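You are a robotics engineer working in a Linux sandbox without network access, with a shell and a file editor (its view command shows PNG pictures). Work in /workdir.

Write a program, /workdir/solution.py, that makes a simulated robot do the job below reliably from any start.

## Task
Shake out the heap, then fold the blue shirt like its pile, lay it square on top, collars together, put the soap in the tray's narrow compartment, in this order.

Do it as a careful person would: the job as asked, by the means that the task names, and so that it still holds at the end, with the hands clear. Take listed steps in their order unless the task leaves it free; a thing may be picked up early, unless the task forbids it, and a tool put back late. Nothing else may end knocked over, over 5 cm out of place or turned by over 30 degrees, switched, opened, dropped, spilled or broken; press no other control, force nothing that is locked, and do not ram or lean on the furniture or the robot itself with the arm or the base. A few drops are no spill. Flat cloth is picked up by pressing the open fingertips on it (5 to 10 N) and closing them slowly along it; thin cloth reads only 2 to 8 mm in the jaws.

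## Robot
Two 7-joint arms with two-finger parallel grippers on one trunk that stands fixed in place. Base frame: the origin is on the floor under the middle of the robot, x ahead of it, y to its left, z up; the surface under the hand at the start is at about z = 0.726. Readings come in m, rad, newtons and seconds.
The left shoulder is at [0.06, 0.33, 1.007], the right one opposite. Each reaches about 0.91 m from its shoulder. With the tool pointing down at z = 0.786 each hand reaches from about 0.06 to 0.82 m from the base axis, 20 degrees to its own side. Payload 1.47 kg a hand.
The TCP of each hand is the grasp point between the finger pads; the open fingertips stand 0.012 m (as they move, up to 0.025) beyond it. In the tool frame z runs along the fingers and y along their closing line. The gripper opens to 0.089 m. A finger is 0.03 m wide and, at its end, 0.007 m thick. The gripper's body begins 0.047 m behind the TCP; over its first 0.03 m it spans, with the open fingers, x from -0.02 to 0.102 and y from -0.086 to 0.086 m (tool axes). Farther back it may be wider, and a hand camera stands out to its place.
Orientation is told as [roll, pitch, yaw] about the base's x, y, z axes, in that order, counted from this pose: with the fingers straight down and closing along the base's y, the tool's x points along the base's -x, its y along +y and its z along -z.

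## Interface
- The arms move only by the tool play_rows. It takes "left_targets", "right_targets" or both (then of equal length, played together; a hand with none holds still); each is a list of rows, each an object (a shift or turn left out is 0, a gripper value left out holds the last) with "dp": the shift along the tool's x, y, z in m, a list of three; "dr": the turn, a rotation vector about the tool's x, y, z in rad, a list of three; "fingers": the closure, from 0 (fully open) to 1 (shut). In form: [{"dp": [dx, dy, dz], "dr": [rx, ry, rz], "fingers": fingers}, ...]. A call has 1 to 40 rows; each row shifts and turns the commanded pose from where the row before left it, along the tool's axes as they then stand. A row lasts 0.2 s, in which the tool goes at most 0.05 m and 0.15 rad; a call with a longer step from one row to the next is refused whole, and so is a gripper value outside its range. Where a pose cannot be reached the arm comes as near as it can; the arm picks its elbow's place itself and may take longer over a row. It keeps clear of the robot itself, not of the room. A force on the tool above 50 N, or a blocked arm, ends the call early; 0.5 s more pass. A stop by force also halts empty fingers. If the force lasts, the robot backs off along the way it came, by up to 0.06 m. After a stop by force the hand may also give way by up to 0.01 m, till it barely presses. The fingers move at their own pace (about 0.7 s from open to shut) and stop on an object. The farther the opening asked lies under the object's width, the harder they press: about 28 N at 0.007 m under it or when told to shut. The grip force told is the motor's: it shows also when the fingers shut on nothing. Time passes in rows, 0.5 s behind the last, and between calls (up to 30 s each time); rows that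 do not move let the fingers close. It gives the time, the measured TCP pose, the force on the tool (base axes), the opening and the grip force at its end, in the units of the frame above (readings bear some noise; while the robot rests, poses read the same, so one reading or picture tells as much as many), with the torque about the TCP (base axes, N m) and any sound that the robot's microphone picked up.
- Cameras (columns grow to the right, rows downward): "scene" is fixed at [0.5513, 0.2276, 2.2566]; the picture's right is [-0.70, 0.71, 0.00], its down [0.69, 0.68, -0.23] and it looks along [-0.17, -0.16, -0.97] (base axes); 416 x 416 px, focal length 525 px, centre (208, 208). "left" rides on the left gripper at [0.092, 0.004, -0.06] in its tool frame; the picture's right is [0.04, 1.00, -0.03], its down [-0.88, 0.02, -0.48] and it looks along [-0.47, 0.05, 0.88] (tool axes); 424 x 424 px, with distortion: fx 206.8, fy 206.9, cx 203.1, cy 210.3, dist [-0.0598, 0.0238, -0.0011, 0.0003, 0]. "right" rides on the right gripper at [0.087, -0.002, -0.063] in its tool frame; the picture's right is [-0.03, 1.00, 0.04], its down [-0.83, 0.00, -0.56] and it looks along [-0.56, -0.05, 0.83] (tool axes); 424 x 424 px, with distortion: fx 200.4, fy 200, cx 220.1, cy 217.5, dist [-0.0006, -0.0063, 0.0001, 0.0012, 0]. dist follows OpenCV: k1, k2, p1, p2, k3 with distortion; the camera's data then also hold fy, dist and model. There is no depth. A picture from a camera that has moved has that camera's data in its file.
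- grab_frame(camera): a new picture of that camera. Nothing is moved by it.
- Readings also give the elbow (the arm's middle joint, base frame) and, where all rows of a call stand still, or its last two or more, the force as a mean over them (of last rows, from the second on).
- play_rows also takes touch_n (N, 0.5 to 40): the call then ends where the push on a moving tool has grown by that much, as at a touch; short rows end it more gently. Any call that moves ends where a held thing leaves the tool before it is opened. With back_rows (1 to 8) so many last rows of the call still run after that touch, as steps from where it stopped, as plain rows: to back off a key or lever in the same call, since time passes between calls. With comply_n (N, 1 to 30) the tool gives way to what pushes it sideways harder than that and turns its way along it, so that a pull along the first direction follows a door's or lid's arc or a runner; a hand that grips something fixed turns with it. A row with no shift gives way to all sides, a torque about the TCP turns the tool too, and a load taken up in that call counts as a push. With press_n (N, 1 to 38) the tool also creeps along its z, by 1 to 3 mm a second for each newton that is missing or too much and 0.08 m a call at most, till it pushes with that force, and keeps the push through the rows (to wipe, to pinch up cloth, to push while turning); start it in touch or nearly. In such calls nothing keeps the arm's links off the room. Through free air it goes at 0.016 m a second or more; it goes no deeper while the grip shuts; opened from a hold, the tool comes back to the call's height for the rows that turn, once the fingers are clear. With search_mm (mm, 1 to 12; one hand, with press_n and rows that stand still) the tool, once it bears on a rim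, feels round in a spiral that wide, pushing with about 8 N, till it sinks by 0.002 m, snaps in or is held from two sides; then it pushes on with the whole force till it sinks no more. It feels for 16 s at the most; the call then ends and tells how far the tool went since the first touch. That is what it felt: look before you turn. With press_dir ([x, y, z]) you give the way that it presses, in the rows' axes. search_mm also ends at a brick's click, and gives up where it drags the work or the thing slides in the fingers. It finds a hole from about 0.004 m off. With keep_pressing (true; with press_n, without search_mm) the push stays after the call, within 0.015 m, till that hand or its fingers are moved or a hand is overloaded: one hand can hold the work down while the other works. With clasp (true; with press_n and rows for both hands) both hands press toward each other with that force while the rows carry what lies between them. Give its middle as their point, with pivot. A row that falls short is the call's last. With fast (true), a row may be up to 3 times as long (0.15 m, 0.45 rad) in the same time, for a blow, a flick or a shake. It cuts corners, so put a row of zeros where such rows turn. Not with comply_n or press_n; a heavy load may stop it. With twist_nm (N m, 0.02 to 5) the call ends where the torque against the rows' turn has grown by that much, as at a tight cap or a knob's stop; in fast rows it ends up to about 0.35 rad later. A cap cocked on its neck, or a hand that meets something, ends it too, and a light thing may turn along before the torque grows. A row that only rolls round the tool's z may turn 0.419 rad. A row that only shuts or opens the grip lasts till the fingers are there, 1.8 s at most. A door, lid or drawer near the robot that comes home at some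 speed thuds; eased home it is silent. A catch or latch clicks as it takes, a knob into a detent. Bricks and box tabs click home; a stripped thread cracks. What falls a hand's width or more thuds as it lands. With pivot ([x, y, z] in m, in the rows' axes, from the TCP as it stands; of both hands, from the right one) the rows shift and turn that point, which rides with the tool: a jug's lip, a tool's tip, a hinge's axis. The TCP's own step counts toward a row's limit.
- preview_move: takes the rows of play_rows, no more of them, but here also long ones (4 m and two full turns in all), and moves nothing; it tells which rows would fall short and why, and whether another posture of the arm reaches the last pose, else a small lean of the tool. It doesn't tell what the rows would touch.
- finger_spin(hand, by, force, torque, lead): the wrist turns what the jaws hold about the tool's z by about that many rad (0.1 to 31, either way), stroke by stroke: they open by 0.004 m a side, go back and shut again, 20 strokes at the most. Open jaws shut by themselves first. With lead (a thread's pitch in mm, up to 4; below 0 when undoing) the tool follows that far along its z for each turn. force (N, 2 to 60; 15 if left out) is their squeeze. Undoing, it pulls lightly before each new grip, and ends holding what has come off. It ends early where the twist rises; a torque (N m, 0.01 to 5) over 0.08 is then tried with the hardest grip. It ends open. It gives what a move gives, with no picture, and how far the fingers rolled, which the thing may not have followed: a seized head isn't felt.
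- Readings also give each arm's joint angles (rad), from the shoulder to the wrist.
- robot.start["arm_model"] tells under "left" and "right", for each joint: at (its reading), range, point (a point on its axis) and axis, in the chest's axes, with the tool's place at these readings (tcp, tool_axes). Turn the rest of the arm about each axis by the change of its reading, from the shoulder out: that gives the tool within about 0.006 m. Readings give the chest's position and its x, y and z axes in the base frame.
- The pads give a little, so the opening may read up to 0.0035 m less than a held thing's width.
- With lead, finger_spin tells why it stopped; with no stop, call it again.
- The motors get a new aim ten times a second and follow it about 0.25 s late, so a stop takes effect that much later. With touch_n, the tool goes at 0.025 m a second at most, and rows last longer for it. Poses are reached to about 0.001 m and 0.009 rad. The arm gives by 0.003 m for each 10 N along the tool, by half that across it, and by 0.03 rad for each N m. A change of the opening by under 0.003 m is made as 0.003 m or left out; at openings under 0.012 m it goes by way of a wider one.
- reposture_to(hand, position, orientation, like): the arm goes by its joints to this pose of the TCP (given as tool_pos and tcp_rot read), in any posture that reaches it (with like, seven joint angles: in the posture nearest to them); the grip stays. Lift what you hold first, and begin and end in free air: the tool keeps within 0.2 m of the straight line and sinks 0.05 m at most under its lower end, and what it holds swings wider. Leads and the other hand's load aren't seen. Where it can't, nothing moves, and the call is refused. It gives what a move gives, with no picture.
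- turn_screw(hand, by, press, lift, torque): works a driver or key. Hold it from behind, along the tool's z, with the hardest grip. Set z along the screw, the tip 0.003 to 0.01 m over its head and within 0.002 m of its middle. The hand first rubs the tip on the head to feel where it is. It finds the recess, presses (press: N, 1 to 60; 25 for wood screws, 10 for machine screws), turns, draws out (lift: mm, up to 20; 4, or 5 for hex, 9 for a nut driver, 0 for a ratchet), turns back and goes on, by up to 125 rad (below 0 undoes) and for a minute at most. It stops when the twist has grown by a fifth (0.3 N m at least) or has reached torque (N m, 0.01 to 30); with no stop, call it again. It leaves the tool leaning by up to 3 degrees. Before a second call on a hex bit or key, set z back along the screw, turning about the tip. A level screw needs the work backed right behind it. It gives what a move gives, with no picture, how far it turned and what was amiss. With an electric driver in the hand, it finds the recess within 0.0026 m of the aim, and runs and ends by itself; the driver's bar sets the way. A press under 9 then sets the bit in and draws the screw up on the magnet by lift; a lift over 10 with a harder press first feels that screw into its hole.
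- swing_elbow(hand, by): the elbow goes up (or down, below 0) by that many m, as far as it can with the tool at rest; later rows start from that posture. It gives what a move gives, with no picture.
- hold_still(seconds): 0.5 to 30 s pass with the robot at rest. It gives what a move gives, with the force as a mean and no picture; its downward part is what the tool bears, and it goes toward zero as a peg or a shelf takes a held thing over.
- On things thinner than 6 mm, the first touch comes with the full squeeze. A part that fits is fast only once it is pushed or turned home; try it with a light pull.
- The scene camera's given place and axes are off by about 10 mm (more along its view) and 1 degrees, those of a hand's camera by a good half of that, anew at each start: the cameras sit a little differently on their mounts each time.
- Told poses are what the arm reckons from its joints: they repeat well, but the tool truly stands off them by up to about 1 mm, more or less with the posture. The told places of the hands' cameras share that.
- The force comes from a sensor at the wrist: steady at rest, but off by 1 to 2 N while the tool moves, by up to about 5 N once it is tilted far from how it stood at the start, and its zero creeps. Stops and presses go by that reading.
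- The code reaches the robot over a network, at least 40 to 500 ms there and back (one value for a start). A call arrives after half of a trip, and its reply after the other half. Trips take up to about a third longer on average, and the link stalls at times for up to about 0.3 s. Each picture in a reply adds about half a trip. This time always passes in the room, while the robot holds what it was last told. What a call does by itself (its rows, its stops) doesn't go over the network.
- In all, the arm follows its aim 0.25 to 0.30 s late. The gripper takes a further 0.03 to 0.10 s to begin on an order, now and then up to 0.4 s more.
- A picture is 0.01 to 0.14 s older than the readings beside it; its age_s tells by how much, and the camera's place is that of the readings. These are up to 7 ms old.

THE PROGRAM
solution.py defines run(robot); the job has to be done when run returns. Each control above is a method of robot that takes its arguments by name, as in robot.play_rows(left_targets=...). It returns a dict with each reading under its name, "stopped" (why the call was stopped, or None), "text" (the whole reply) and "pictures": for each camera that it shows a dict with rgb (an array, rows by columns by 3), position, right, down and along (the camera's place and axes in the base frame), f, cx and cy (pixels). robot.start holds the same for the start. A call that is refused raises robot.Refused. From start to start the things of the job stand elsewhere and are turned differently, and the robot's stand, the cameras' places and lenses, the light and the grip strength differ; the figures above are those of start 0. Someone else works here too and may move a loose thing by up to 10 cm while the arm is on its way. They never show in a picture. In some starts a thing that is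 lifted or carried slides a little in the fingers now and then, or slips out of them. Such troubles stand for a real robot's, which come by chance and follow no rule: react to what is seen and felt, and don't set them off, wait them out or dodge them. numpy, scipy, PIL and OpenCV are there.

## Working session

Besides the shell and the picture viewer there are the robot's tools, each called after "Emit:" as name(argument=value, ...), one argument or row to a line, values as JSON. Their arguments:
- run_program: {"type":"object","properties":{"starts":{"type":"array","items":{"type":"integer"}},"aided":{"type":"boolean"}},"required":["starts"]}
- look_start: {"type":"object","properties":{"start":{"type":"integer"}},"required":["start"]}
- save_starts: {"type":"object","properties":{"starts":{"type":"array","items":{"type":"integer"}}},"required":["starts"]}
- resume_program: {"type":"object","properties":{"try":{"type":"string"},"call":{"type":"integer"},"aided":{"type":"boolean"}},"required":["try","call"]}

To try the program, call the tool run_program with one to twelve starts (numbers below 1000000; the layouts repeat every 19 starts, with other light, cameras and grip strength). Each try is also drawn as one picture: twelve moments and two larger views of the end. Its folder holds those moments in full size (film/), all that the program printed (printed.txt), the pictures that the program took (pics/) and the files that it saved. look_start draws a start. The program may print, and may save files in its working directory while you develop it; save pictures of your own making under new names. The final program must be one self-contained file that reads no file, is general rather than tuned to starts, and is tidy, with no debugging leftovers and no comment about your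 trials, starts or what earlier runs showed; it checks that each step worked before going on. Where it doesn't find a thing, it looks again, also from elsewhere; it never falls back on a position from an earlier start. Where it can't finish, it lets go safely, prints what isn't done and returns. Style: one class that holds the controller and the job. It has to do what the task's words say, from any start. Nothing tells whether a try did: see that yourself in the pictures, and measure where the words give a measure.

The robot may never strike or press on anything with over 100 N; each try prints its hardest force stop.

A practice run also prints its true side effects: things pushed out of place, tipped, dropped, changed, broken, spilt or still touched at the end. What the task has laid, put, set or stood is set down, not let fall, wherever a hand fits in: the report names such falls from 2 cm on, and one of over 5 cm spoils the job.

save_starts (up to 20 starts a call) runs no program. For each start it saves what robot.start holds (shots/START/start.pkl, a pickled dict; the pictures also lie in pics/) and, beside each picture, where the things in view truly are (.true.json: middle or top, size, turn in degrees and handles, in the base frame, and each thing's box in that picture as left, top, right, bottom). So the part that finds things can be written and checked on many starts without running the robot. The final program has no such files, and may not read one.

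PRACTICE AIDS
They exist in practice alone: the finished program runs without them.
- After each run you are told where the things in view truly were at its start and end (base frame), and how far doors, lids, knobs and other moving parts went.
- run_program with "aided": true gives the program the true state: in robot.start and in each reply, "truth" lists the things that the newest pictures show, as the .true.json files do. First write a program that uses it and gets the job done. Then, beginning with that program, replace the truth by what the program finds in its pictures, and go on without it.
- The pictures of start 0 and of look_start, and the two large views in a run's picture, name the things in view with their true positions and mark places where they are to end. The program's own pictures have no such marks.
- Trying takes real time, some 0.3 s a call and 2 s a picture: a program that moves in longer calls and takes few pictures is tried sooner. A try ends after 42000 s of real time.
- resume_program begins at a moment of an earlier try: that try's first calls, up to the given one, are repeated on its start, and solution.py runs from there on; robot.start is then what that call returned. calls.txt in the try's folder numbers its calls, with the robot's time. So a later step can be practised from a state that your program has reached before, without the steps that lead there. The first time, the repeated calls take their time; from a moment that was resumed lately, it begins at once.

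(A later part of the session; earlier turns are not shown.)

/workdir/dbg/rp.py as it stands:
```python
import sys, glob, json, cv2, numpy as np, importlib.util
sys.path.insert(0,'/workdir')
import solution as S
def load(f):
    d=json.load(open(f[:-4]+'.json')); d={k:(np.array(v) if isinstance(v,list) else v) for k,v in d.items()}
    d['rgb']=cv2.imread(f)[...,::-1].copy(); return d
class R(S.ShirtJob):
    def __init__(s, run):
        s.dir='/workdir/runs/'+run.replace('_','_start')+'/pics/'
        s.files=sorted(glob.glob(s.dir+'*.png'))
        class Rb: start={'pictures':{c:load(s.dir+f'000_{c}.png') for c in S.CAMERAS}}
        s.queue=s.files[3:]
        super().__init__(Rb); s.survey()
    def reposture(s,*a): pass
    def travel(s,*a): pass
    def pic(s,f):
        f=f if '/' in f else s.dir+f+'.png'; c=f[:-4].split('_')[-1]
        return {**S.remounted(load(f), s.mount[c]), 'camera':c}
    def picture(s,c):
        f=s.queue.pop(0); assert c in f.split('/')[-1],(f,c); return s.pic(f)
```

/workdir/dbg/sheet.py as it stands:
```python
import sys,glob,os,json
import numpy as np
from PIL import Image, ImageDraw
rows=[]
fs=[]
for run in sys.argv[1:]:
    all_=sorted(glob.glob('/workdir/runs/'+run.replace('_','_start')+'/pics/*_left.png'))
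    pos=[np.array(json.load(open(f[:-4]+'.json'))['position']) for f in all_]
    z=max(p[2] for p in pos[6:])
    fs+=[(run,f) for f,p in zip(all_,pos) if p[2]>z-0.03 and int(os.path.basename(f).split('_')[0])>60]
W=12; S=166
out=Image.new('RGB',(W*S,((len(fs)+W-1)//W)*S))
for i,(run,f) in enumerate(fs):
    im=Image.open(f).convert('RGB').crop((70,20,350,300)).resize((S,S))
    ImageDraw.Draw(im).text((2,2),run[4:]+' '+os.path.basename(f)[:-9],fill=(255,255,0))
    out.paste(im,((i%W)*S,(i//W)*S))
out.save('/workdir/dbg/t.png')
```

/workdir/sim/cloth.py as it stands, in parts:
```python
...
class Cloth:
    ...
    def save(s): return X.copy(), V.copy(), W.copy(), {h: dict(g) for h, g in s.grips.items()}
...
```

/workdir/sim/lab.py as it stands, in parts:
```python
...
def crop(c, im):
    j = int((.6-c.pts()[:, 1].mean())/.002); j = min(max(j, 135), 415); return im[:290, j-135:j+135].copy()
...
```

Emit:
run_program(
  starts=[276,282,283,284,285,286,287,288,289,290,291,292],
)

```text
start 276: the program ran to its end; ended at 575 s after 276 calls; force stops 0; side effects: none; picture: runs/039_start276/film.png
truly, at the start (base frame, m): blue shirt middle [0.528, -0.152, 0.781], its own corners (two of the hem, then the upper outer ends) [[0.44, -0.124, 0.739], [0.571, -0.115, 0.743], [0.553, -0.225, 0.738], [0.483, -0.058, 0.738]], the middle of its top edge [0.613, -0.263, 0.744], 12% lying open; soap middle [0.453, 0.197, 0.75], turned -128.0 degrees; tray's narrow compartment top [0.325, -0.591, 0.741], turned -98.0 degrees; washing basket middle [0.755, 0.227, 0.777], turned -13.0 degrees
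truly, at the end (base frame, m): blue shirt middle [0.534, -0.63, 0.792], its own corners (two of the hem, then the upper outer ends) [[0.671, -0.613, 0.781], [0.686, -0.658, 0.782], [0.588, -0.588, 0.789], [0.554, -0.683, 0.785]], the middle of its top edge [0.704, -0.642, 0.788], 27% lying open; soap middle [0.317, -0.629, 0.754], turned -98.0 degrees; tray's narrow compartment top [0.324, -0.596, 0.741], turned -98.0 degrees

start 282: the program ran to its end; ended at 1062 s after 419 calls; force stops 0; side effects: none; picture: runs/039_start282/film.png
truly, at the start (base frame, m): blue shirt middle [0.472, -0.103, 0.774], its own corners (two of the hem, then the upper outer ends) [[0.379, -0.109, 0.734], [0.483, -0.085, 0.732], [0.39, -0.226, 0.742], [0.405, -0.043, 0.731]], the middle of its top edge [0.581, -0.136, 0.735], 12% lying open; soap middle [0.359, 0.197, 0.743], turned 148.0 degrees; tray's narrow compartment top [0.341, -0.603, 0.735], turned -89.0 degrees; washing basket middle [0.648, 0.281, 0.771], turned 3.0 degrees; folded blue shirt middle [0.582, -0.605, 0.764], turned -88.0 degrees; orange van tray middle [0.544, -0.601, 0.74], turned -89.0 degrees; folded blue shirt middle [0.597, -0.598, 0.744], turned -91.0 degrees
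truly, at the end (base frame, m): blue shirt middle [0.575, -0.599, 0.786], its own corners (two of the hem, then the upper outer ends) [[0.709, -0.549, 0.78], [0.703, -0.62, 0.779], [0.638, -0.529, 0.775], [0.597, -0.619, 0.782]], the middle of its top edge [0.75, -0.589, 0.777], 28% lying open; soap middle [0.336, -0.639, 0.747], turned 92.0 degrees; tray's narrow compartment top [0.339, -0.605, 0.735], turned -88.0 degrees

start 283: the program ran to its end; ended at 613 s after 292 calls; force stops 0; side effects: none; picture: runs/039_start283/film.png
truly, at the start (base frame, m): blue shirt middle [0.595, -0.005, 0.765], its own corners (two of the hem, then the upper outer ends) [[0.687, 0.005, 0.724], [0.585, -0.024, 0.722], [0.671, 0.122, 0.733], [0.664, -0.062, 0.722]], the middle of its top edge [0.484, 0.023, 0.725], 12% lying open; soap middle [0.401, 0.412, 0.735], turned -56.0 degrees; tray's narrow compartment top [0.438, -0.48, 0.725], turned -85.0 degrees
truly, at the end (base frame, m): blue shirt middle [0.654, -0.474, 0.775], its own corners (two of the hem, then the upper outer ends) [[0.784, -0.414, 0.766], [0.792, -0.481, 0.769], [0.691, -0.446, 0.783], [0.69, -0.515, 0.767]], the middle of its top edge [0.843, -0.467, 0.766], 30% lying open; soap middle [0.434, -0.517, 0.739], turned -87.0 degrees; tray's narrow compartment top [0.434, -0.485, 0.725], turned -86.0 degrees

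start 284: the program ran to its end; ended at 582 s after 283 calls; force stops 0; side effects: none; picture: runs/039_start284/film.png
truly, at the start (base frame, m): blue shirt middle [0.457, -0.157, 0.773], its own corners (two of the hem, then the upper outer ends) [[0.551, -0.151, 0.732], [0.446, -0.175, 0.731], [0.54, -0.034, 0.741], [0.524, -0.218, 0.73]], the middle of its top edge [0.349, -0.123, 0.733], 12% lying open; soap middle [0.298, 0.275, 0.742], turned -123.0 degrees; tray's narrow compartment top [0.266, -0.607, 0.733], turned -90.0 degrees; folded blue shirt middle [0.507, -0.61, 0.762], turned -88.0 degrees; folded blue shirt middle [0.523, -0.603, 0.742], turned -91.0 degrees; orange van tray middle [0.469, -0.606, 0.738], turned -90.0 degrees
truly, at the end (base frame, m): blue shirt middle [0.494, -0.612, 0.783], its own corners (two of the hem, then the upper outer ends) [[0.625, -0.579, 0.774], [0.638, -0.655, 0.776], [0.541, -0.561, 0.785], [0.539, -0.678, 0.773]], the middle of its top edge [0.678, -0.614, 0.774], 29% lying open; soap middle [0.265, -0.639, 0.746], turned -90.0 degrees; tray's narrow compartment top [0.267, -0.609, 0.733], turned -90.0 degrees

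start 285: the program ran to its end; ended at 523 s after 269 calls; force stops 0; side effects: none; picture: runs/039_start285/film.png
truly, at the start (base frame, m): blue shirt middle [0.577, -0.004, 0.77], its own corners (two of the hem, then the upper outer ends) [[0.67, 0.004, 0.729], [0.567, -0.022, 0.728], [0.657, 0.121, 0.738], [0.646, -0.063, 0.727]], the middle of its top edge [0.468, 0.027, 0.73], 12% lying open; soap middle [0.46, 0.447, 0.739], turned -130.0 degrees; tray's narrow compartment top [0.403, -0.457, 0.73], turned -88.0 degrees; washing basket middle [0.681, 0.368, 0.772], turned 1.0 degrees
truly, at the end (base frame, m): blue shirt middle [0.613, -0.456, 0.784], its own corners (two of the hem, then the upper outer ends) [[0.728, -0.443, 0.778], [0.659, -0.489, 0.778], [0.683, -0.403, 0.77], [0.666, -0.479, 0.778]], the middle of its top edge [0.805, -0.449, 0.771], 29% lying open; soap middle [0.397, -0.494, 0.743], turned 93.0 degrees; tray's narrow compartment top [0.4, -0.459, 0.73], turned -87.0 degrees

start 286: the program ran to its end; ended at 1087 s after 514 calls; force stops 0; side effects: none; picture: runs/039_start286/film.png
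truly, at the start (base frame, m): blue shirt middle [0.522, -0.132, 0.781], its own corners (two of the hem, then the upper outer ends) [[0.615, -0.123, 0.741], [0.512, -0.15, 0.739], [0.601, -0.006, 0.749], [0.591, -0.19, 0.738]], the middle of its top edge [0.413, -0.102, 0.742], 12% lying open; soap middle [0.41, 0.254, 0.751], turned -136.0 degrees; tray's narrow compartment top [0.395, -0.578, 0.741], turned -88.0 degrees; folded blue shirt middle [0.625, -0.573, 0.771], turned -87.0 degrees; orange van tray middle [0.589, -0.57, 0.746], turned -88.0 degrees; folded blue shirt middle [0.641, -0.566, 0.75], turned -89.0 degrees
truly, at the end (base frame, m): blue shirt middle [0.602, -0.58, 0.791], its own corners (two of the hem, then the upper outer ends) [[0.721, -0.563, 0.782], [0.745, -0.625, 0.784], [0.647, -0.534, 0.79], [0.644, -0.645, 0.781]], the middle of its top edge [0.785, -0.57, 0.782], 28% lying open; soap middle [0.39, -0.619, 0.755], turned 92.0 degrees; tray's narrow compartment top [0.39, -0.585, 0.741], turned -89.0 degrees

start 287: the program ran to its end; ended at 600 s after 282 calls; force stops 0; side effects: none; picture: runs/039_start287/film.png
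truly, at the start (base frame, m): blue shirt middle [0.536, -0.031, 0.771], its own corners (two of the hem, then the upper outer ends) [[0.629, -0.021, 0.731], [0.526, -0.05, 0.729], [0.613, 0.095, 0.739], [0.605, -0.089, 0.728]], the middle of its top edge [0.426, -0.002, 0.732], 12% lying open; soap middle [0.358, 0.327, 0.74], turned -27.0 degrees; tray's narrow compartment top [0.394, -0.504, 0.732], turned -88.0 degrees
truly, at the end (base frame, m): blue shirt middle [0.631, -0.502, 0.781], its own corners (two of the hem, then the upper outer ends) [[0.77, -0.44, 0.775], [0.76, -0.526, 0.773], [0.668, -0.434, 0.772], [0.676, -0.531, 0.781]], the middle of its top edge [0.818, -0.497, 0.772], 29% lying open; soap middle [0.391, -0.545, 0.744], turned -87.0 degrees; tray's narrow compartment top [0.393, -0.51, 0.732], turned -87.0 degrees

start 288: the program ran to its end; ended at 981 s after 449 calls; force stops 0; side effects: none; picture: runs/039_start288/film.png
truly, at the start (base frame, m): blue shirt middle [0.514, 0.001, 0.783], its own corners (two of the hem, then the upper outer ends) [[0.455, -0.043, 0.741], [0.506, -0.009, 0.741], [0.473, -0.126, 0.752], [0.444, 0.075, 0.741]], the middle of its top edge [0.627, -0.021, 0.744], 12% lying open; soap middle [0.395, 0.294, 0.752], turned 25.0 degrees; tray's narrow compartment top [0.394, -0.463, 0.744], turned -94.0 degrees; folded blue shirt middle [0.617, -0.48, 0.773], turned -92.0 degrees; orange van tray middle [0.583, -0.474, 0.748], turned -94.0 degrees; folded blue shirt middle [0.634, -0.479, 0.753], turned -95.0 degrees
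truly, at the end (base frame, m): blue shirt middle [0.6, -0.479, 0.793], its own corners (two of the hem, then the upper outer ends) [[0.734, -0.436, 0.784], [0.729, -0.5, 0.785], [0.655, -0.427, 0.794], [0.63, -0.527, 0.784]], the middle of its top edge [0.782, -0.513, 0.784], 28% lying open; soap middle [0.391, -0.495, 0.756], turned -95.0 degrees; tray's narrow compartment top [0.393, -0.463, 0.744], turned -95.0 degrees

start 289: the program ran to its end; ended at 1675 s after 790 calls; force stops 0; side effects: none; picture: runs/039_start289/film.png
truly, at the start (base frame, m): blue shirt middle [0.555, 0.064, 0.777], its own corners (two of the hem, then the upper outer ends) [[0.494, 0.027, 0.739], [0.606, 0.063, 0.745], [0.57, -0.03, 0.738], [0.515, 0.096, 0.738]], the middle of its top edge [0.679, -0.003, 0.745], 13% lying open; soap middle [0.422, 0.392, 0.749], turned -145.0 degrees; tray's narrow compartment top [0.502, -0.479, 0.741], turned -85.0 degrees
truly, at the end (base frame, m): blue shirt middle [0.722, -0.453, 0.791], its own corners (two of the hem, then the upper outer ends) [[0.849, -0.386, 0.787], [0.863, -0.484, 0.783], [0.769, -0.383, 0.781], [0.761, -0.439, 0.79]], the middle of its top edge [0.907, -0.431, 0.782], 28% lying open; soap middle [0.503, -0.511, 0.753], turned 96.0 degrees; tray's narrow compartment top [0.502, -0.479, 0.741], turned -84.0 degrees

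start 290: the program ran to its end; ended at 1687 s after 714 calls; force stops 0; side effects: none; picture: runs/039_start290/film.png
truly, at the start (base frame, m): blue shirt middle [0.443, -0.12, 0.773], its own corners (two of the hem, then the upper outer ends) [[0.35, -0.122, 0.732], [0.455, -0.103, 0.731], [0.356, -0.24, 0.741], [0.379, -0.057, 0.73]], the middle of its top edge [0.55, -0.158, 0.733], 12% lying open; soap middle [0.338, 0.272, 0.743], turned 71.0 degrees; tray's narrow compartment top [0.255, -0.593, 0.733], turned -93.0 degrees; washing basket middle [0.623, 0.207, 0.771], turned 11.0 degrees
truly, at the end (base frame, m): blue shirt middle [0.473, -0.614, 0.783], its own corners (two of the hem, then the upper outer ends) [[0.599, -0.587, 0.774], [0.623, -0.655, 0.774], [0.517, -0.552, 0.782], [0.51, -0.669, 0.773]], the middle of its top edge [0.653, -0.636, 0.774], 28% lying open; soap middle [0.247, -0.631, 0.747], turned 86.0 degrees; tray's narrow compartment top [0.254, -0.597, 0.733], turned -94.0 degrees

start 291: the program ran to its end; ended at 724 s after 317 calls; force stops 0; side effects: none; picture: runs/039_start291/film.png
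truly, at the start (base frame, m): blue shirt middle [0.556, 0.061, 0.773], its own corners (two of the hem, then the upper outer ends) [[0.649, 0.058, 0.732], [0.543, 0.044, 0.73], [0.65, 0.176, 0.741], [0.617, -0.006, 0.73]], the middle of its top edge [0.451, 0.105, 0.733], 12% lying open; soap middle [0.441, 0.458, 0.742], turned 74.0 degrees; tray's narrow compartment top [0.33, -0.384, 0.733], turned -98.0 degrees; folded blue shirt middle [0.564, -0.42, 0.762], turned -97.0 degrees; orange van tray middle [0.528, -0.411, 0.738], turned -98.0 degrees; folded blue shirt middle [0.581, -0.419, 0.742], turned -99.0 degrees
truly, at the end (base frame, m): blue shirt middle [0.541, -0.423, 0.783], its own corners (two of the hem, then the upper outer ends) [[0.675, -0.398, 0.774], [0.678, -0.455, 0.781], [0.616, -0.361, 0.782], [0.559, -0.478, 0.773]], the middle of its top edge [0.719, -0.458, 0.774], 28% lying open; soap middle [0.32, -0.418, 0.746], turned 80.0 degrees; tray's narrow compartment top [0.327, -0.386, 0.733], turned -100.0 degrees

start 292: the program ran to its end; ended at 572 s after 258 calls; force stops 0; side effects: none; picture: runs/039_start292/film.png
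truly, at the start (base frame, m): blue shirt middle [0.572, -0.072, 0.775], its own corners (two of the hem, then the upper outer ends) [[0.666, -0.069, 0.735], [0.56, -0.089, 0.733], [0.659, 0.048, 0.743], [0.637, -0.135, 0.732]], the middle of its top edge [0.465, -0.034, 0.736], 12% lying open; soap middle [0.458, 0.304, 0.745], turned -36.0 degrees; tray's narrow compartment top [0.369, -0.515, 0.735], turned -96.0 degrees; washing basket middle [0.716, 0.327, 0.774], turned 19.0 degrees
truly, at the end (base frame, m): blue shirt middle [0.598, -0.535, 0.785], its own corners (two of the hem, then the upper outer ends) [[0.74, -0.515, 0.786], [0.736, -0.597, 0.776], [0.657, -0.472, 0.776], [0.624, -0.555, 0.79]], the middle of its top edge [0.768, -0.547, 0.776], 27% lying open; soap middle [0.361, -0.548, 0.749], turned -94.0 degrees; tray's narrow compartment top [0.367, -0.516, 0.735], turned -94.0 degrees
```

```bash
cd /workdir; cat runs/039_*/printed.txt; cd dbg; python3 pk3.py 039_276 039_282 039_283 039_284 039_285 039_286 039_287 039_288 039_289 039_290 039_291 039_292; cd ..; python3 - <<'E'
from PIL import Image, ImageDraw
out=Image.new('RGB',(1440,1080))
for i,n in enumerate([276,*range(282,293)]):
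    im=Image.open(f'runs/039_start{n}/film.png').convert('RGB').crop((760,600,1160,1000)).crop((80,30,320,270)).resize((360,360),Image.LANCZOS)
    ImageDraw.Draw(im).text((2,2),str(n),fill=(255,255,0))
    out.paste(im,((i%4)*360,(i//4)*360))
out.save('dbg/t2.png')
E
```

```text
039_276 247_right pile [0.35  0.275] over far/left [-0.004  0.003] near/right [0.006 0.005] out 0 groove 0.021
039_282 229_right pile [0.355 0.278] over far/left [0.01  0.022] near/right [-0.003  0.003] out 13 groove 0.050
039_282 410_right pile [0.354 0.278] over far/left [0.016 0.008] near/right [-0.005  0.005] out 0 groove 0.027
039_283 263_right pile [0.352 0.275] over far/left [0.014 0.014] near/right [0.005 0.009] out 0 groove 0.030
039_284 253_right pile [0.352 0.276] over far/left [0.01  0.005] near/right [-0.003  0.   ] out 0 groove 0.028
039_285 213_right pile [0.354 0.278] over far/left [0.012 0.002] near/right [0.008 0.002] out 0 groove 0.012
039_286 256_right pile [0.351 0.281] over far/left [0.022 0.008] near/right [-0.006 -0.   ] out 0 groove 0.099
039_286 499_right pile [0.353 0.281] over far/left [0.012 0.01 ] near/right [-0.003 -0.001] out 0 groove 0.024
039_287 253_right pile [0.35  0.274] over far/left [0.012 0.004] near/right [-0.002  0.006] out 0 groove 0.036
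039_288 431_right pile [0.35  0.282] over far/left [0.006 0.012] near/right [ 0.003 -0.003] out 0 groove 0.015
039_289 618_right pile [0.352 0.28 ] over far/left [0.004 0.004] near/right [-0.006  0.006] out 0 groove 0.141
039_289 782_right pile [0.352 0.28 ] over far/left [0.012 0.007] near/right [-0.003  0.002] out 0 groove 0.017
039_290 535_right pile [0.355 0.275] over far/left [0.015 0.01 ] near/right [-0.003  0.002] out 0 groove 0.146
039_290 705_right pile [0.356 0.275] over far/left [-0.004  0.008] near/right [-0.002 -0.001] out 0 groove 0.051
039_291 291_right pile [0.355 0.28 ] over far/left [0.008 0.006] near/right [ 0.007 -0.   ] out 0 groove 0.021
039_292 228_right pile [0.347 0.275] over far/left [ 0.002 -0.001] near/right [-0.002  0.004] out 0 groove 0.017
```

View /workdir/dbg/t.png

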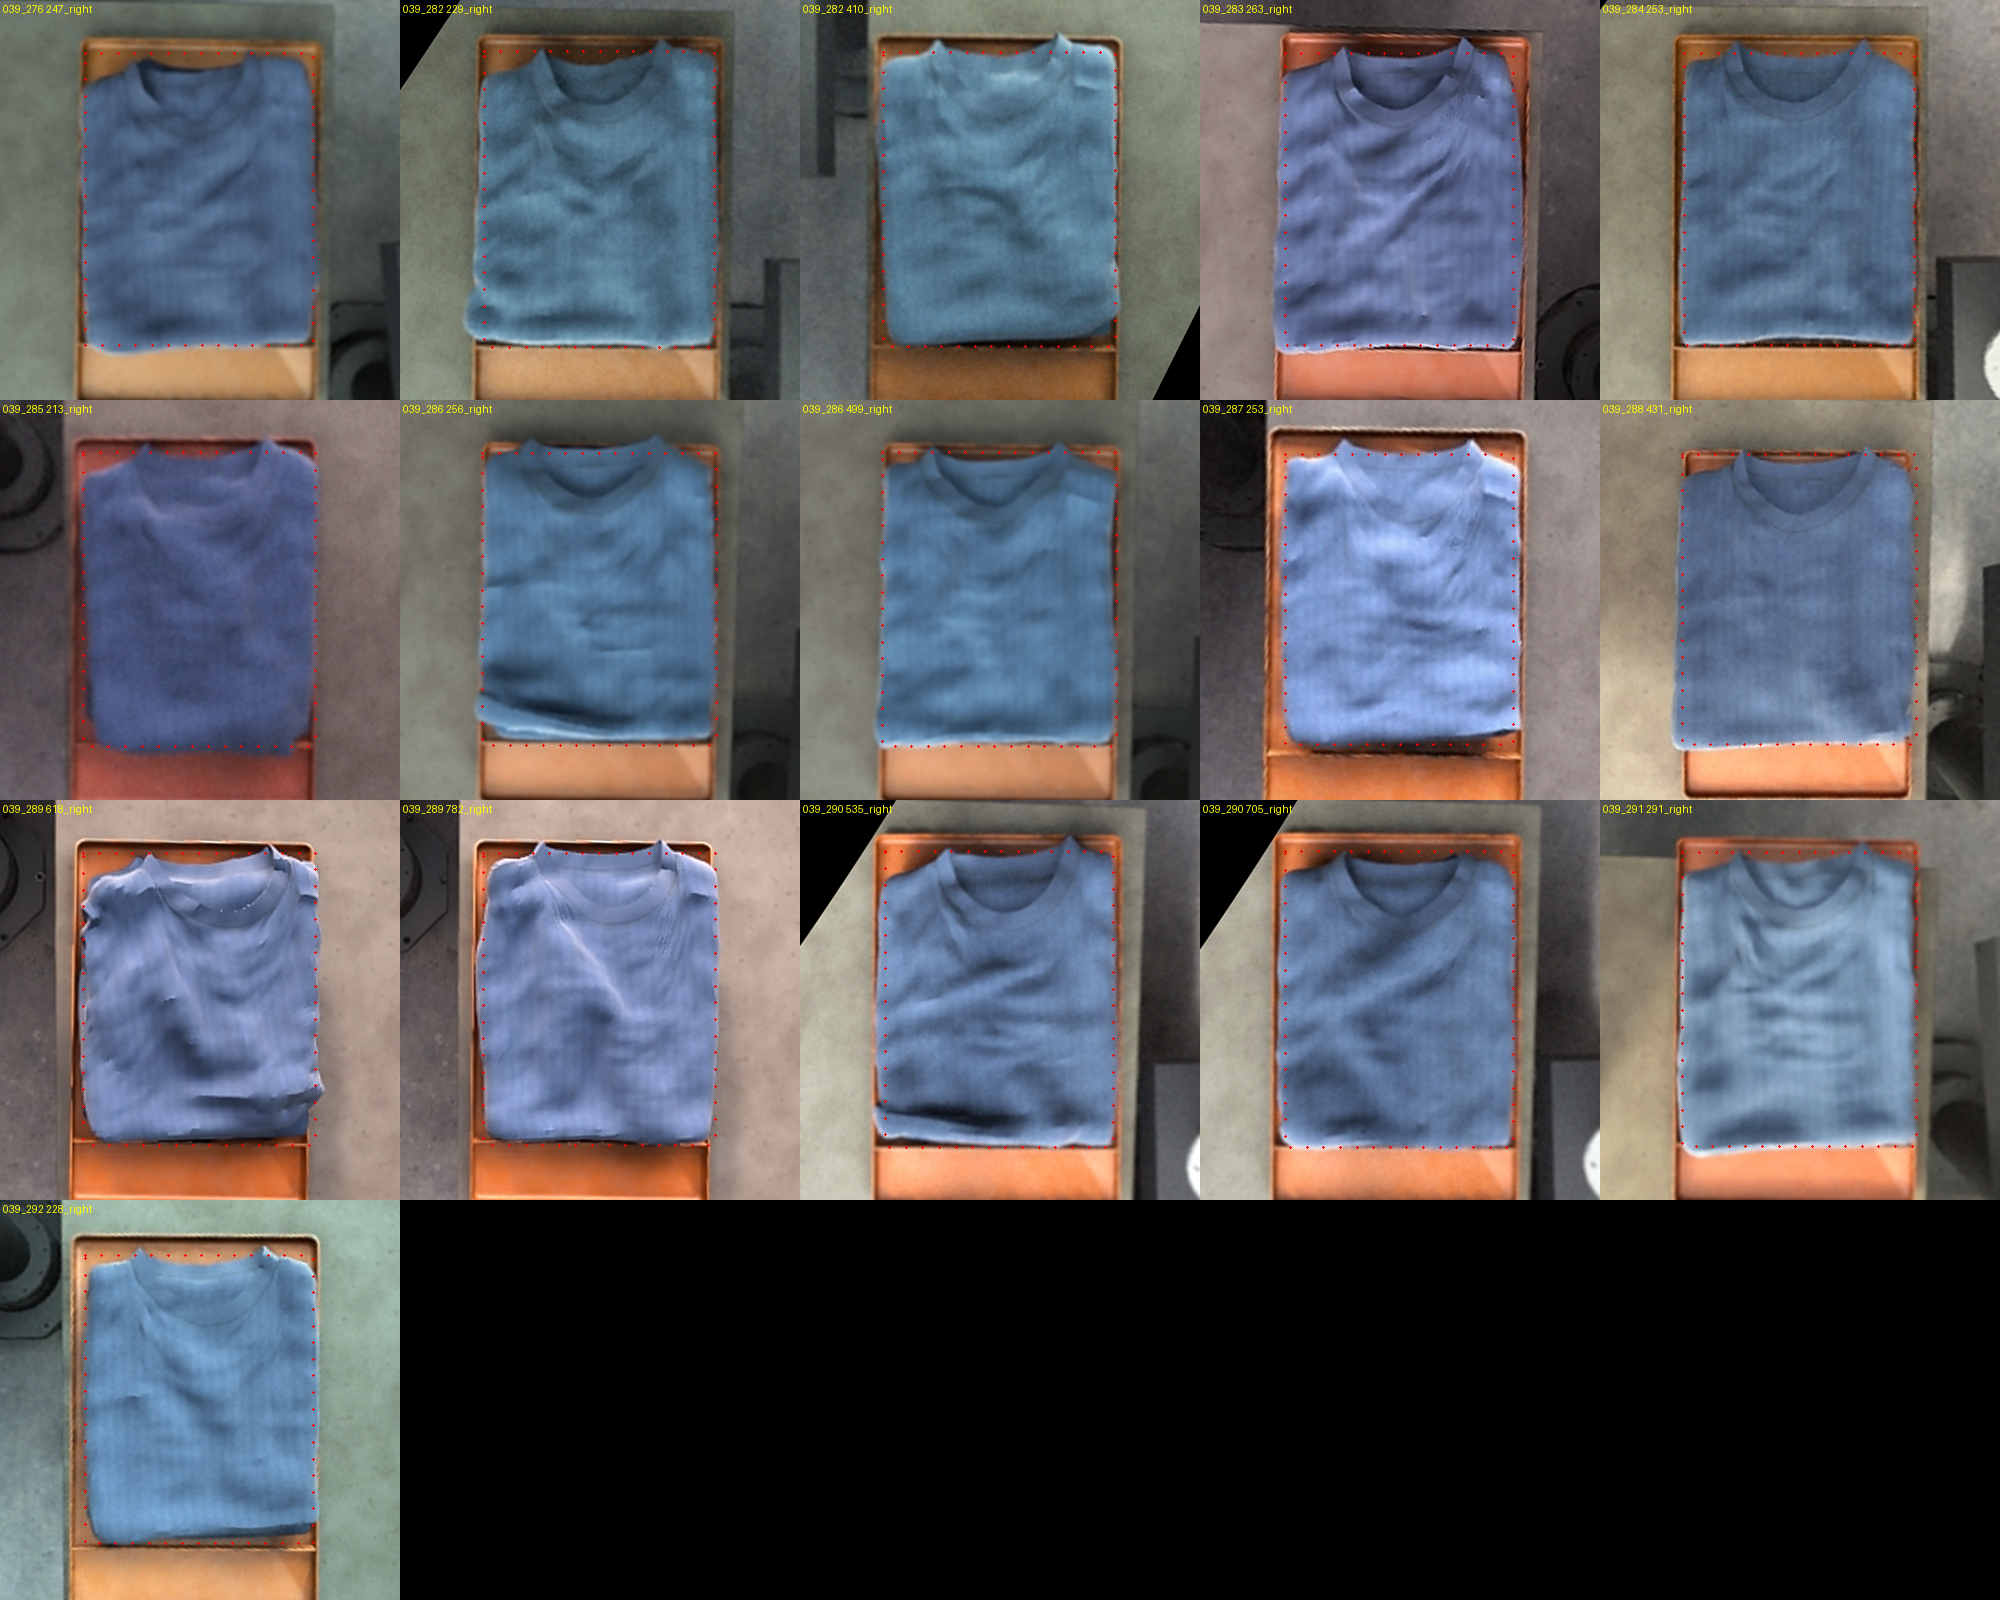

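View /workdir/dbg/t2.png

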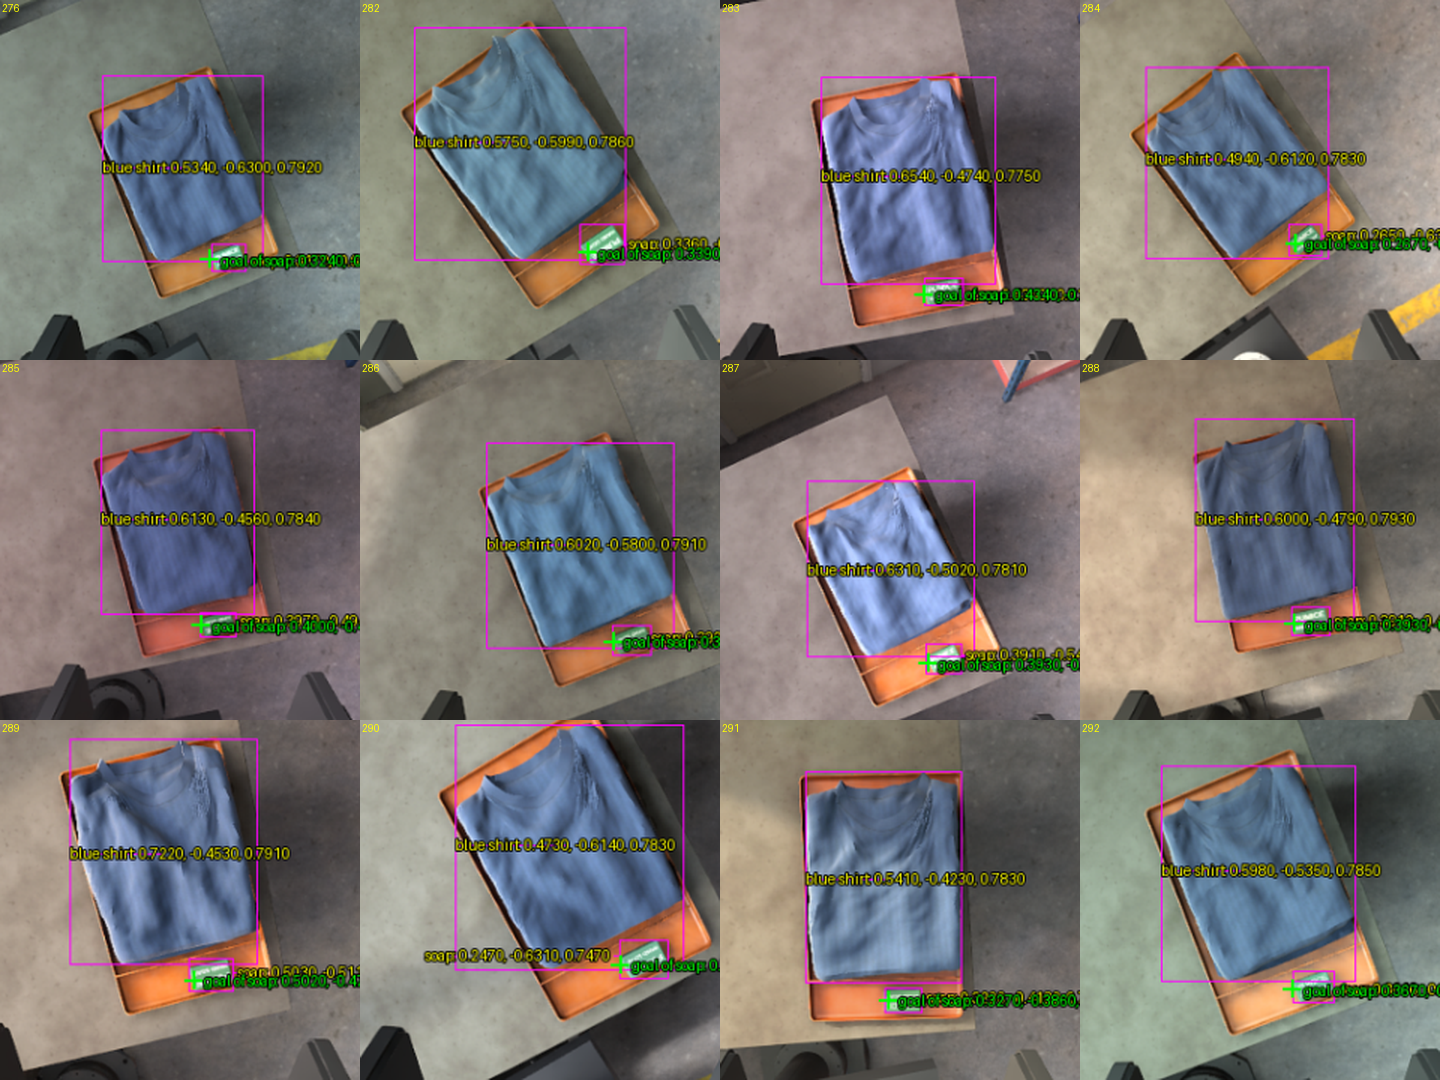

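```bash
cd /workdir; python3 dbg/sheet.py 039_288 039_289 039_290 039_286; for n in 276 282 283 284 285 286 287 288 289 290 291 292; do echo $n; ls runs/039_start$n/pics | grep png | tail -n +14 | tr '\n' ' ' | sed 's/\.png//g; s/_left/L/g; s/_right/R/g'; echo; done
```

```text
276
025R 028R 032L 034L 046L 048L 051L 064L 067L 069L 080L 083L 090L 101L 119L 121R 143L 145R 164L 166R 184L 198L 199L 200R 210R 211L 247R 249R 251R 260R 262L 264L 274L 276L 278L 289L 291R 293R 304R 307L 309L 318L 320L 
282
025R 028R 033L 036L 038L 052L 055L 057L 069L 071L 079L 091L 111L 129L 132R 148L 150R 166L 181L 182L 183R 192R 193L 229R 233L 234R 235_scene 247R 255R 257L 266L 269L 282L 298L 300L 316L 318L 332L 335L 350L 364L 365L 366R 375R 376L 410R 412R 415R 423R 425L 427L 437L 439L 441L 451L 453R 455R 466R 469L 471L 
283
025R 028R 032L 034L 046L 048L 051L 053L 066L 069L 071L 082L 085L 092L 102R 117L 128R 149L 165L 167R 183L 185R 203L 215L 216L 217R 226R 227L 263R 265R 267R 276R 278L 280L 290L 292L 294L 305L 307R 309R 320R 323L 325L 335L 337L 
284
024R 027R 031L 033L 045L 047L 050L 052L 066L 068L 071L 082L 084L 092L 103L 123L 144L 146R 165L 167R 188L 203L 204L 205R 214R 215L 253R 255R 257R 266R 268L 270L 280L 282L 284L 295L 297R 299R 310R 313L 315L 325L 327L 
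285
024R 026R 030L 032L 044L 046L 049L 051L 064L 066L 068L 079L 082L 089L 100R 118L 134L 136L 152L 165L 166L 167R 176R 177L 213R 215R 217R 226R 228L 230L 240L 242L 244L 255L 266L 268L 279L 281R 283R 294R 297L 299L 309L 311L 
286
024R 026R 030L 032L 044L 046L 048L 062L 064L 067L 078L 081L 088L 100L 110L 129L 141L 161L 177L 179R 196L 209L 210L 211R 220R 221L 256R 260L 261R 262_scene 274R 282R 283L 293R 310L 324L 335R 349L 365L 375L 391L 404L 407R 422L 424R 440L 453L 454L 455R 463R 464L 499R 501R 503R 511R 513L 515L 525L 527L 529L 539L 541R 543R 554R 557L 559L 568L 570L 
287
025R 028R 033L 035L 047L 049L 052L 065L 067L 070L 081L 084L 091L 103R 121L 137L 139L 155L 157L 173L 175L 192L 205L 206L 207R 216R 217L 253R 255R 258R 266R 268L 271L 280L 282L 284L 295L 297R 299R 310R 313L 315L 325L 327L 
288
023R 026R 031L 034L 045L 048L 050L 064L 066L 069L 080L 083L 090L 106L 116R 136L 148L 166L 183L 185R 201L 203R 218L 228L 246L 260L 262R 279L 281R 296L 307L 323L 337L 339R 354L 356R 372L 385L 386L 387R 395R 396L 431R 433R 435R 444R 446L 448L 457L 459L 461L 472L 474R 476R 486R 489L 491L 501L 503L 
289
023R 026R 031L 034L 045L 047L 050L 063L 065L 068L 079L 081L 089L 099L 116L 138L 155L 164R 183L 200L 202L 219L 221L 236L 239L 255L 265R 282L 298L 300L 316L 318L 334L 344R 359L 373L 375L 390L 392L 408L 417R 433L 449L 451L 468L 470L 485L 495R 510L 525L 527L 543L 545L 561L 573L 574L 575R 583R 584L 618R 622L 623R 624_scene 635R 643R 644L 653R 669L 685L 687L 703L 705L 722L 735L 736L 737R 745R 746L 782R 784R 786R 795R 797L 799L 808L 810L 812L 822L 824R 826R 837R 840L 842L 851L 853L 
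290
025R 028R 032L 034L 046L 048L 051L 053L 067L 069L 072L 083L 085L 093L 104L 124L 143L 146R 166L 168R 189L 204L 205L 206R 215R 216L 236L 237R 238_scene 250R 259R 260L 268L 282L 300L 315L 325L 341L 350L 366L 376L 397L 416L 418R 437L 439R 458L 460R 474L 487L 488L 489R 498R 499L 535R 539L 540R 541_scene 552R 560R 561L 570L 587L 605L 607R 626L 628R 646L 660L 661L 662R 670R 671L 705R 707R 709R 717R 719L 721L 731L 733L 735L 745L 747R 749R 759R 763L 765L 774L 776L 
291
024R 026R 030L 032L 045L 047L 050L 063L 066L 068L 080L 082L 090L 100R 118L 136L 150L 161R 177L 193L 195R 212L 214R 228L 244L 245L 246R 255R 256L 291R 293R 295R 304R 306L 308L 318L 320L 322L 332L 335R 337R 347R 350L 353L 362L 364L 
292
025R 028R 033L 036L 048L 050L 053L 066L 069L 071L 082L 085L 093L 104L 114R 133L 148L 150L 166L 180L 181L 182R 191R 192L 228R 230R 232R 241R 243L 245L 255L 257L 259L 270L 272R 274R 285R 288L 290L 300L 302L 
```

View /workdir/dbg/t.png

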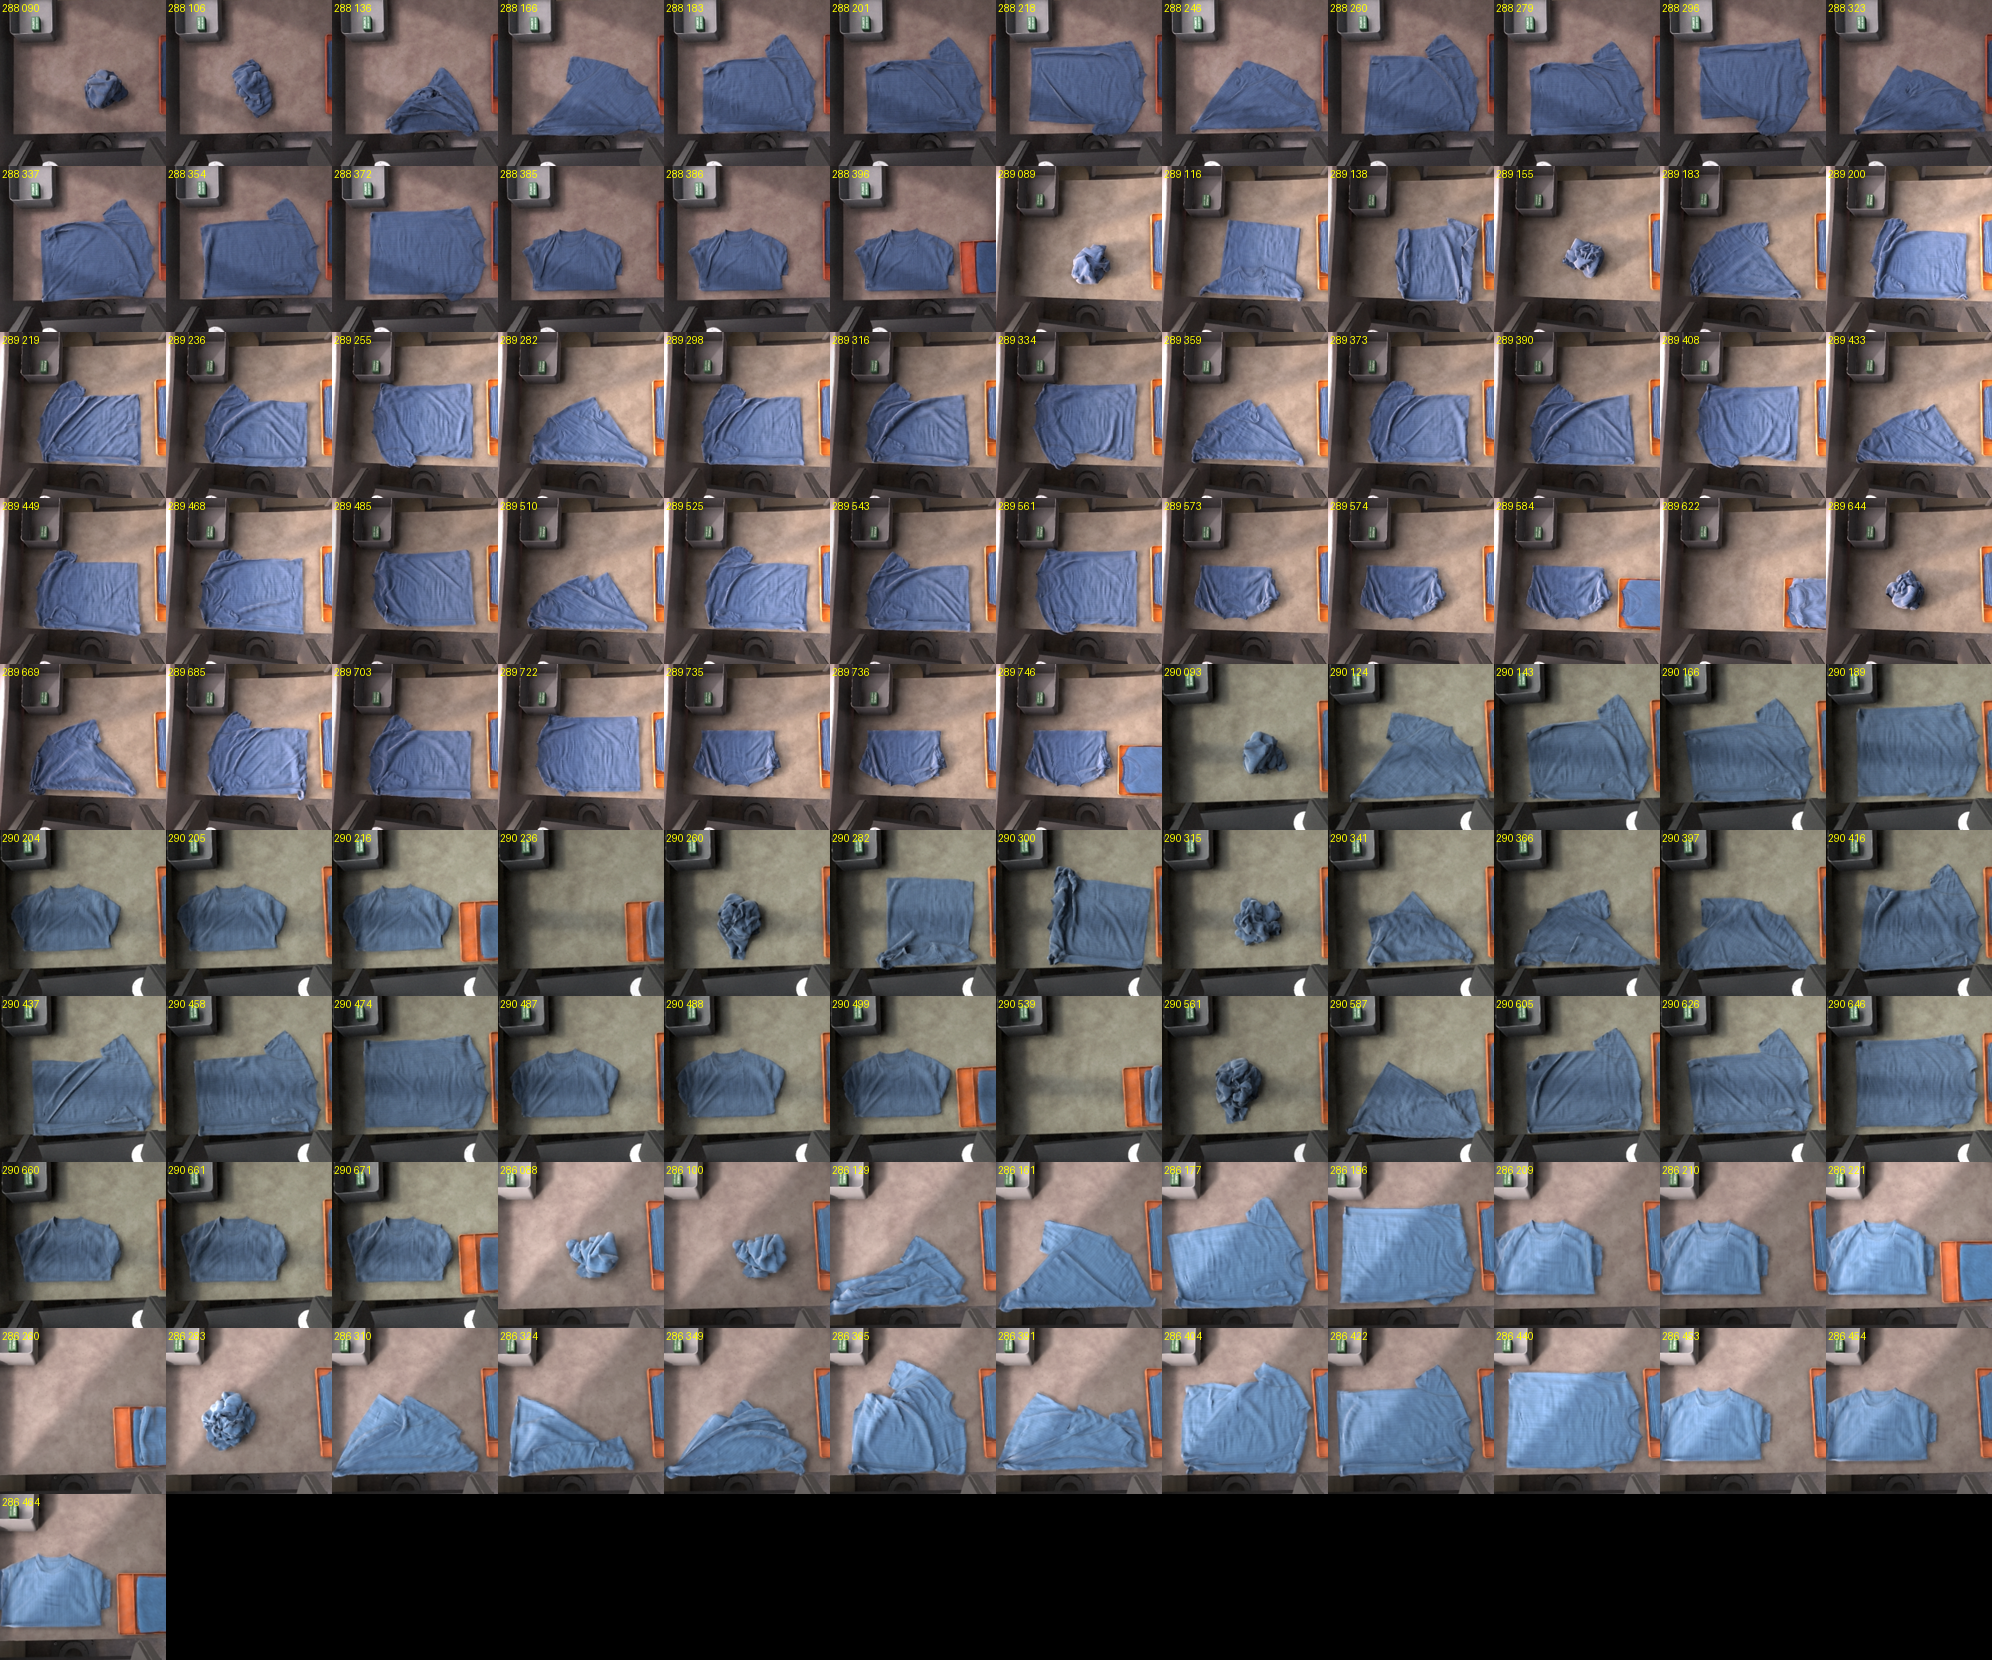

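Emit:
save_starts(
  starts=[276,282,283,284,285,286,287,288,289,290,291,292],
)

```text
shots/276: start.pkl, pics/000_scene.true.json, pics/000_right.true.json, pics/000_left.true.json
shots/282: start.pkl, pics/000_scene.true.json, pics/000_right.true.json, pics/000_left.true.json
shots/283: start.pkl, pics/000_scene.true.json, pics/000_right.true.json, pics/000_left.true.json
shots/284: start.pkl, pics/000_scene.true.json, pics/000_right.true.json, pics/000_left.true.json
shots/285: start.pkl, pics/000_scene.true.json, pics/000_right.true.json, pics/000_left.true.json
shots/286: start.pkl, pics/000_scene.true.json, pics/000_right.true.json, pics/000_left.true.json
shots/287: start.pkl, pics/000_scene.true.json, pics/000_right.true.json, pics/000_left.true.json
shots/288: start.pkl, pics/000_scene.true.json, pics/000_right.true.json, pics/000_left.true.json
shots/289: start.pkl, pics/000_scene.true.json, pics/000_right.true.json, pics/000_left.true.json
shots/290: start.pkl, pics/000_scene.true.json, pics/000_right.true.json, pics/000_left.true.json
shots/291: start.pkl, pics/000_scene.true.json, pics/000_right.true.json, pics/000_left.true.json
shots/292: start.pkl, pics/000_scene.true.json, pics/000_right.true.json, pics/000_left.true.json
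```

```bash
cd /workdir; ls shots/288 shots/288/pics; python3 - <<'E'
import json,glob
seen=set()
for f in sorted(glob.glob('shots/288/**/*.true.json',recursive=True)):
    d=json.load(open(f))
    for t in (d if isinstance(d,list) else d.get('things',d)):
        k=(t['name'],str(t.get('centre')))
        if k not in seen: seen.add(k); print({a:b for a,b in t.items() if a not in('box',)})
from PIL import Image, ImageDraw
out=Image.new('RGB',(1600,400))
for i,n in enumerate(['244','255','266','268']):
    im=Image.open(f'runs/039_start285/pics/{n}_left.png').convert('RGB').resize((400,400)); ImageDraw.Draw(im).text((2,2),n,fill=(255,255,0)); out.paste(im,(i*400,0))
out.save('dbg/t.png')
E
sed -n 205,235p runs/039_start285/calls.txt | tr '\n' ';'; echo; sed -n 178,205p runs/039_start290/calls.txt | tr '\n' ';'
```

```text
shots/288:
pics
start.pkl

shots/288/pics:
000_left.json
000_left.png
000_left.true.json
000_right.json
000_right.png
000_right.true.json
000_scene.json
000_scene.png
000_scene.true.json
{'name': 'blue shirt', 'centre': [0.514, 0.001, 0.783], 'corners': [[0.413, 0.07, 0.756], [0.493, -0.141, 0.747], [0.622, -0.061, 0.75], [0.546, 0.107, 0.749]], 'top_z': 0.923, 'own_corners': [[0.455, -0.043, 0.741], [0.506, -0.009, 0.741], [0.473, -0.126, 0.752], [0.444, 0.075, 0.741]], 'lies_open': 0.12, 'neck': [0.627, -0.021, 0.744]}
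{'name': 'soap', 'centre': [0.395, 0.294, 0.752], 'size': [0.079, 0.047, 0.025], 'yaw': 25.0, 'tilt': 0, 'foot_top_z': [0.74, 0.765]}
{'name': "tray's narrow compartment", 'top': [0.394, -0.463, 0.744], 'size': [0.289, 0.073], 'yaw': -94.0}
{'name': 'folded blue shirt', 'centre': [0.617, -0.48, 0.773], 'size': [0.286, 0.372, 0.02], 'yaw': -92.0, 'tilt': 0, 'foot_top_z': [0.763, 0.783]}
{'name': 'orange van tray', 'centre': [0.583, -0.474, 0.748], 'size': [0.298, 0.457, 0.017], 'yaw': -94.0, 'tilt': 0, 'foot_top_z': [0.74, 0.757]}
{'name': 'folded blue shirt', 'centre': [0.634, -0.479, 0.753], 'size': [0.286, 0.372, 0.02], 'yaw': -95.0, 'tilt': 0, 'foot_top_z': [0.74, 0.765]}
205 402.7 s reposture_to;206 402.9 s grab_frame;207 405.1 s reposture_to;208 410.4 s play_rows;209 412.3 s play_rows;210 414.1 s play_rows;211 415.8 s play_rows;212 417.1 s play_rows;213 418.8 s play_rows;214 421.0 s reposture_to;215 423.3 s reposture_to;216 423.5 s grab_frame;217 425.7 s reposture_to;218 431.0 s play_rows;219 432.8 s play_rows;220 434.6 s play_rows;221 438.7 s play_rows;222 439.7 s play_rows;223 441.4 s play_rows;224 443.0 s reposture_to;225 445.2 s reposture_to;226 445.3 s grab_frame;227 447.1 s reposture_to;228 447.2 s grab_frame;229 449.1 s reposture_to;230 454.4 s play_rows;231 456.2 s play_rows;232 458.0 s play_rows;233 460.9 s play_rows;234 463.1 s play_rows;235 464.1 s play_rows;
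178 398.5 s grab_frame;179 400.8 s reposture_to;180 403.1 s reposture_to;181 405.3 s play_rows;182 406.5 s play_rows;183 407.6 s play_rows;184 411.0 s play_rows;185 415.5 s play_rows;186 421.2 s play_rows;187 424.1 s play_rows;188 426.4 s play_rows;189 428.6 s play_rows;190 430.5 s play_rows;191 432.6 s play_rows;192 434.5 s play_rows;193 436.8 s reposture_to;194 441.2 s reposture_to;195 441.6 s grab_frame;196 442.1 s grab_frame;197 442.8 s grab_frame;198 446.0 s reposture_to;199 448.0 s reposture_to;200 450.3 s play_rows;201 457.4 s play_rows;202 460.5 s play_rows;203 462.6 s play_rows;204 466.0 s play_rows;205 468.9 s play_rows;
```

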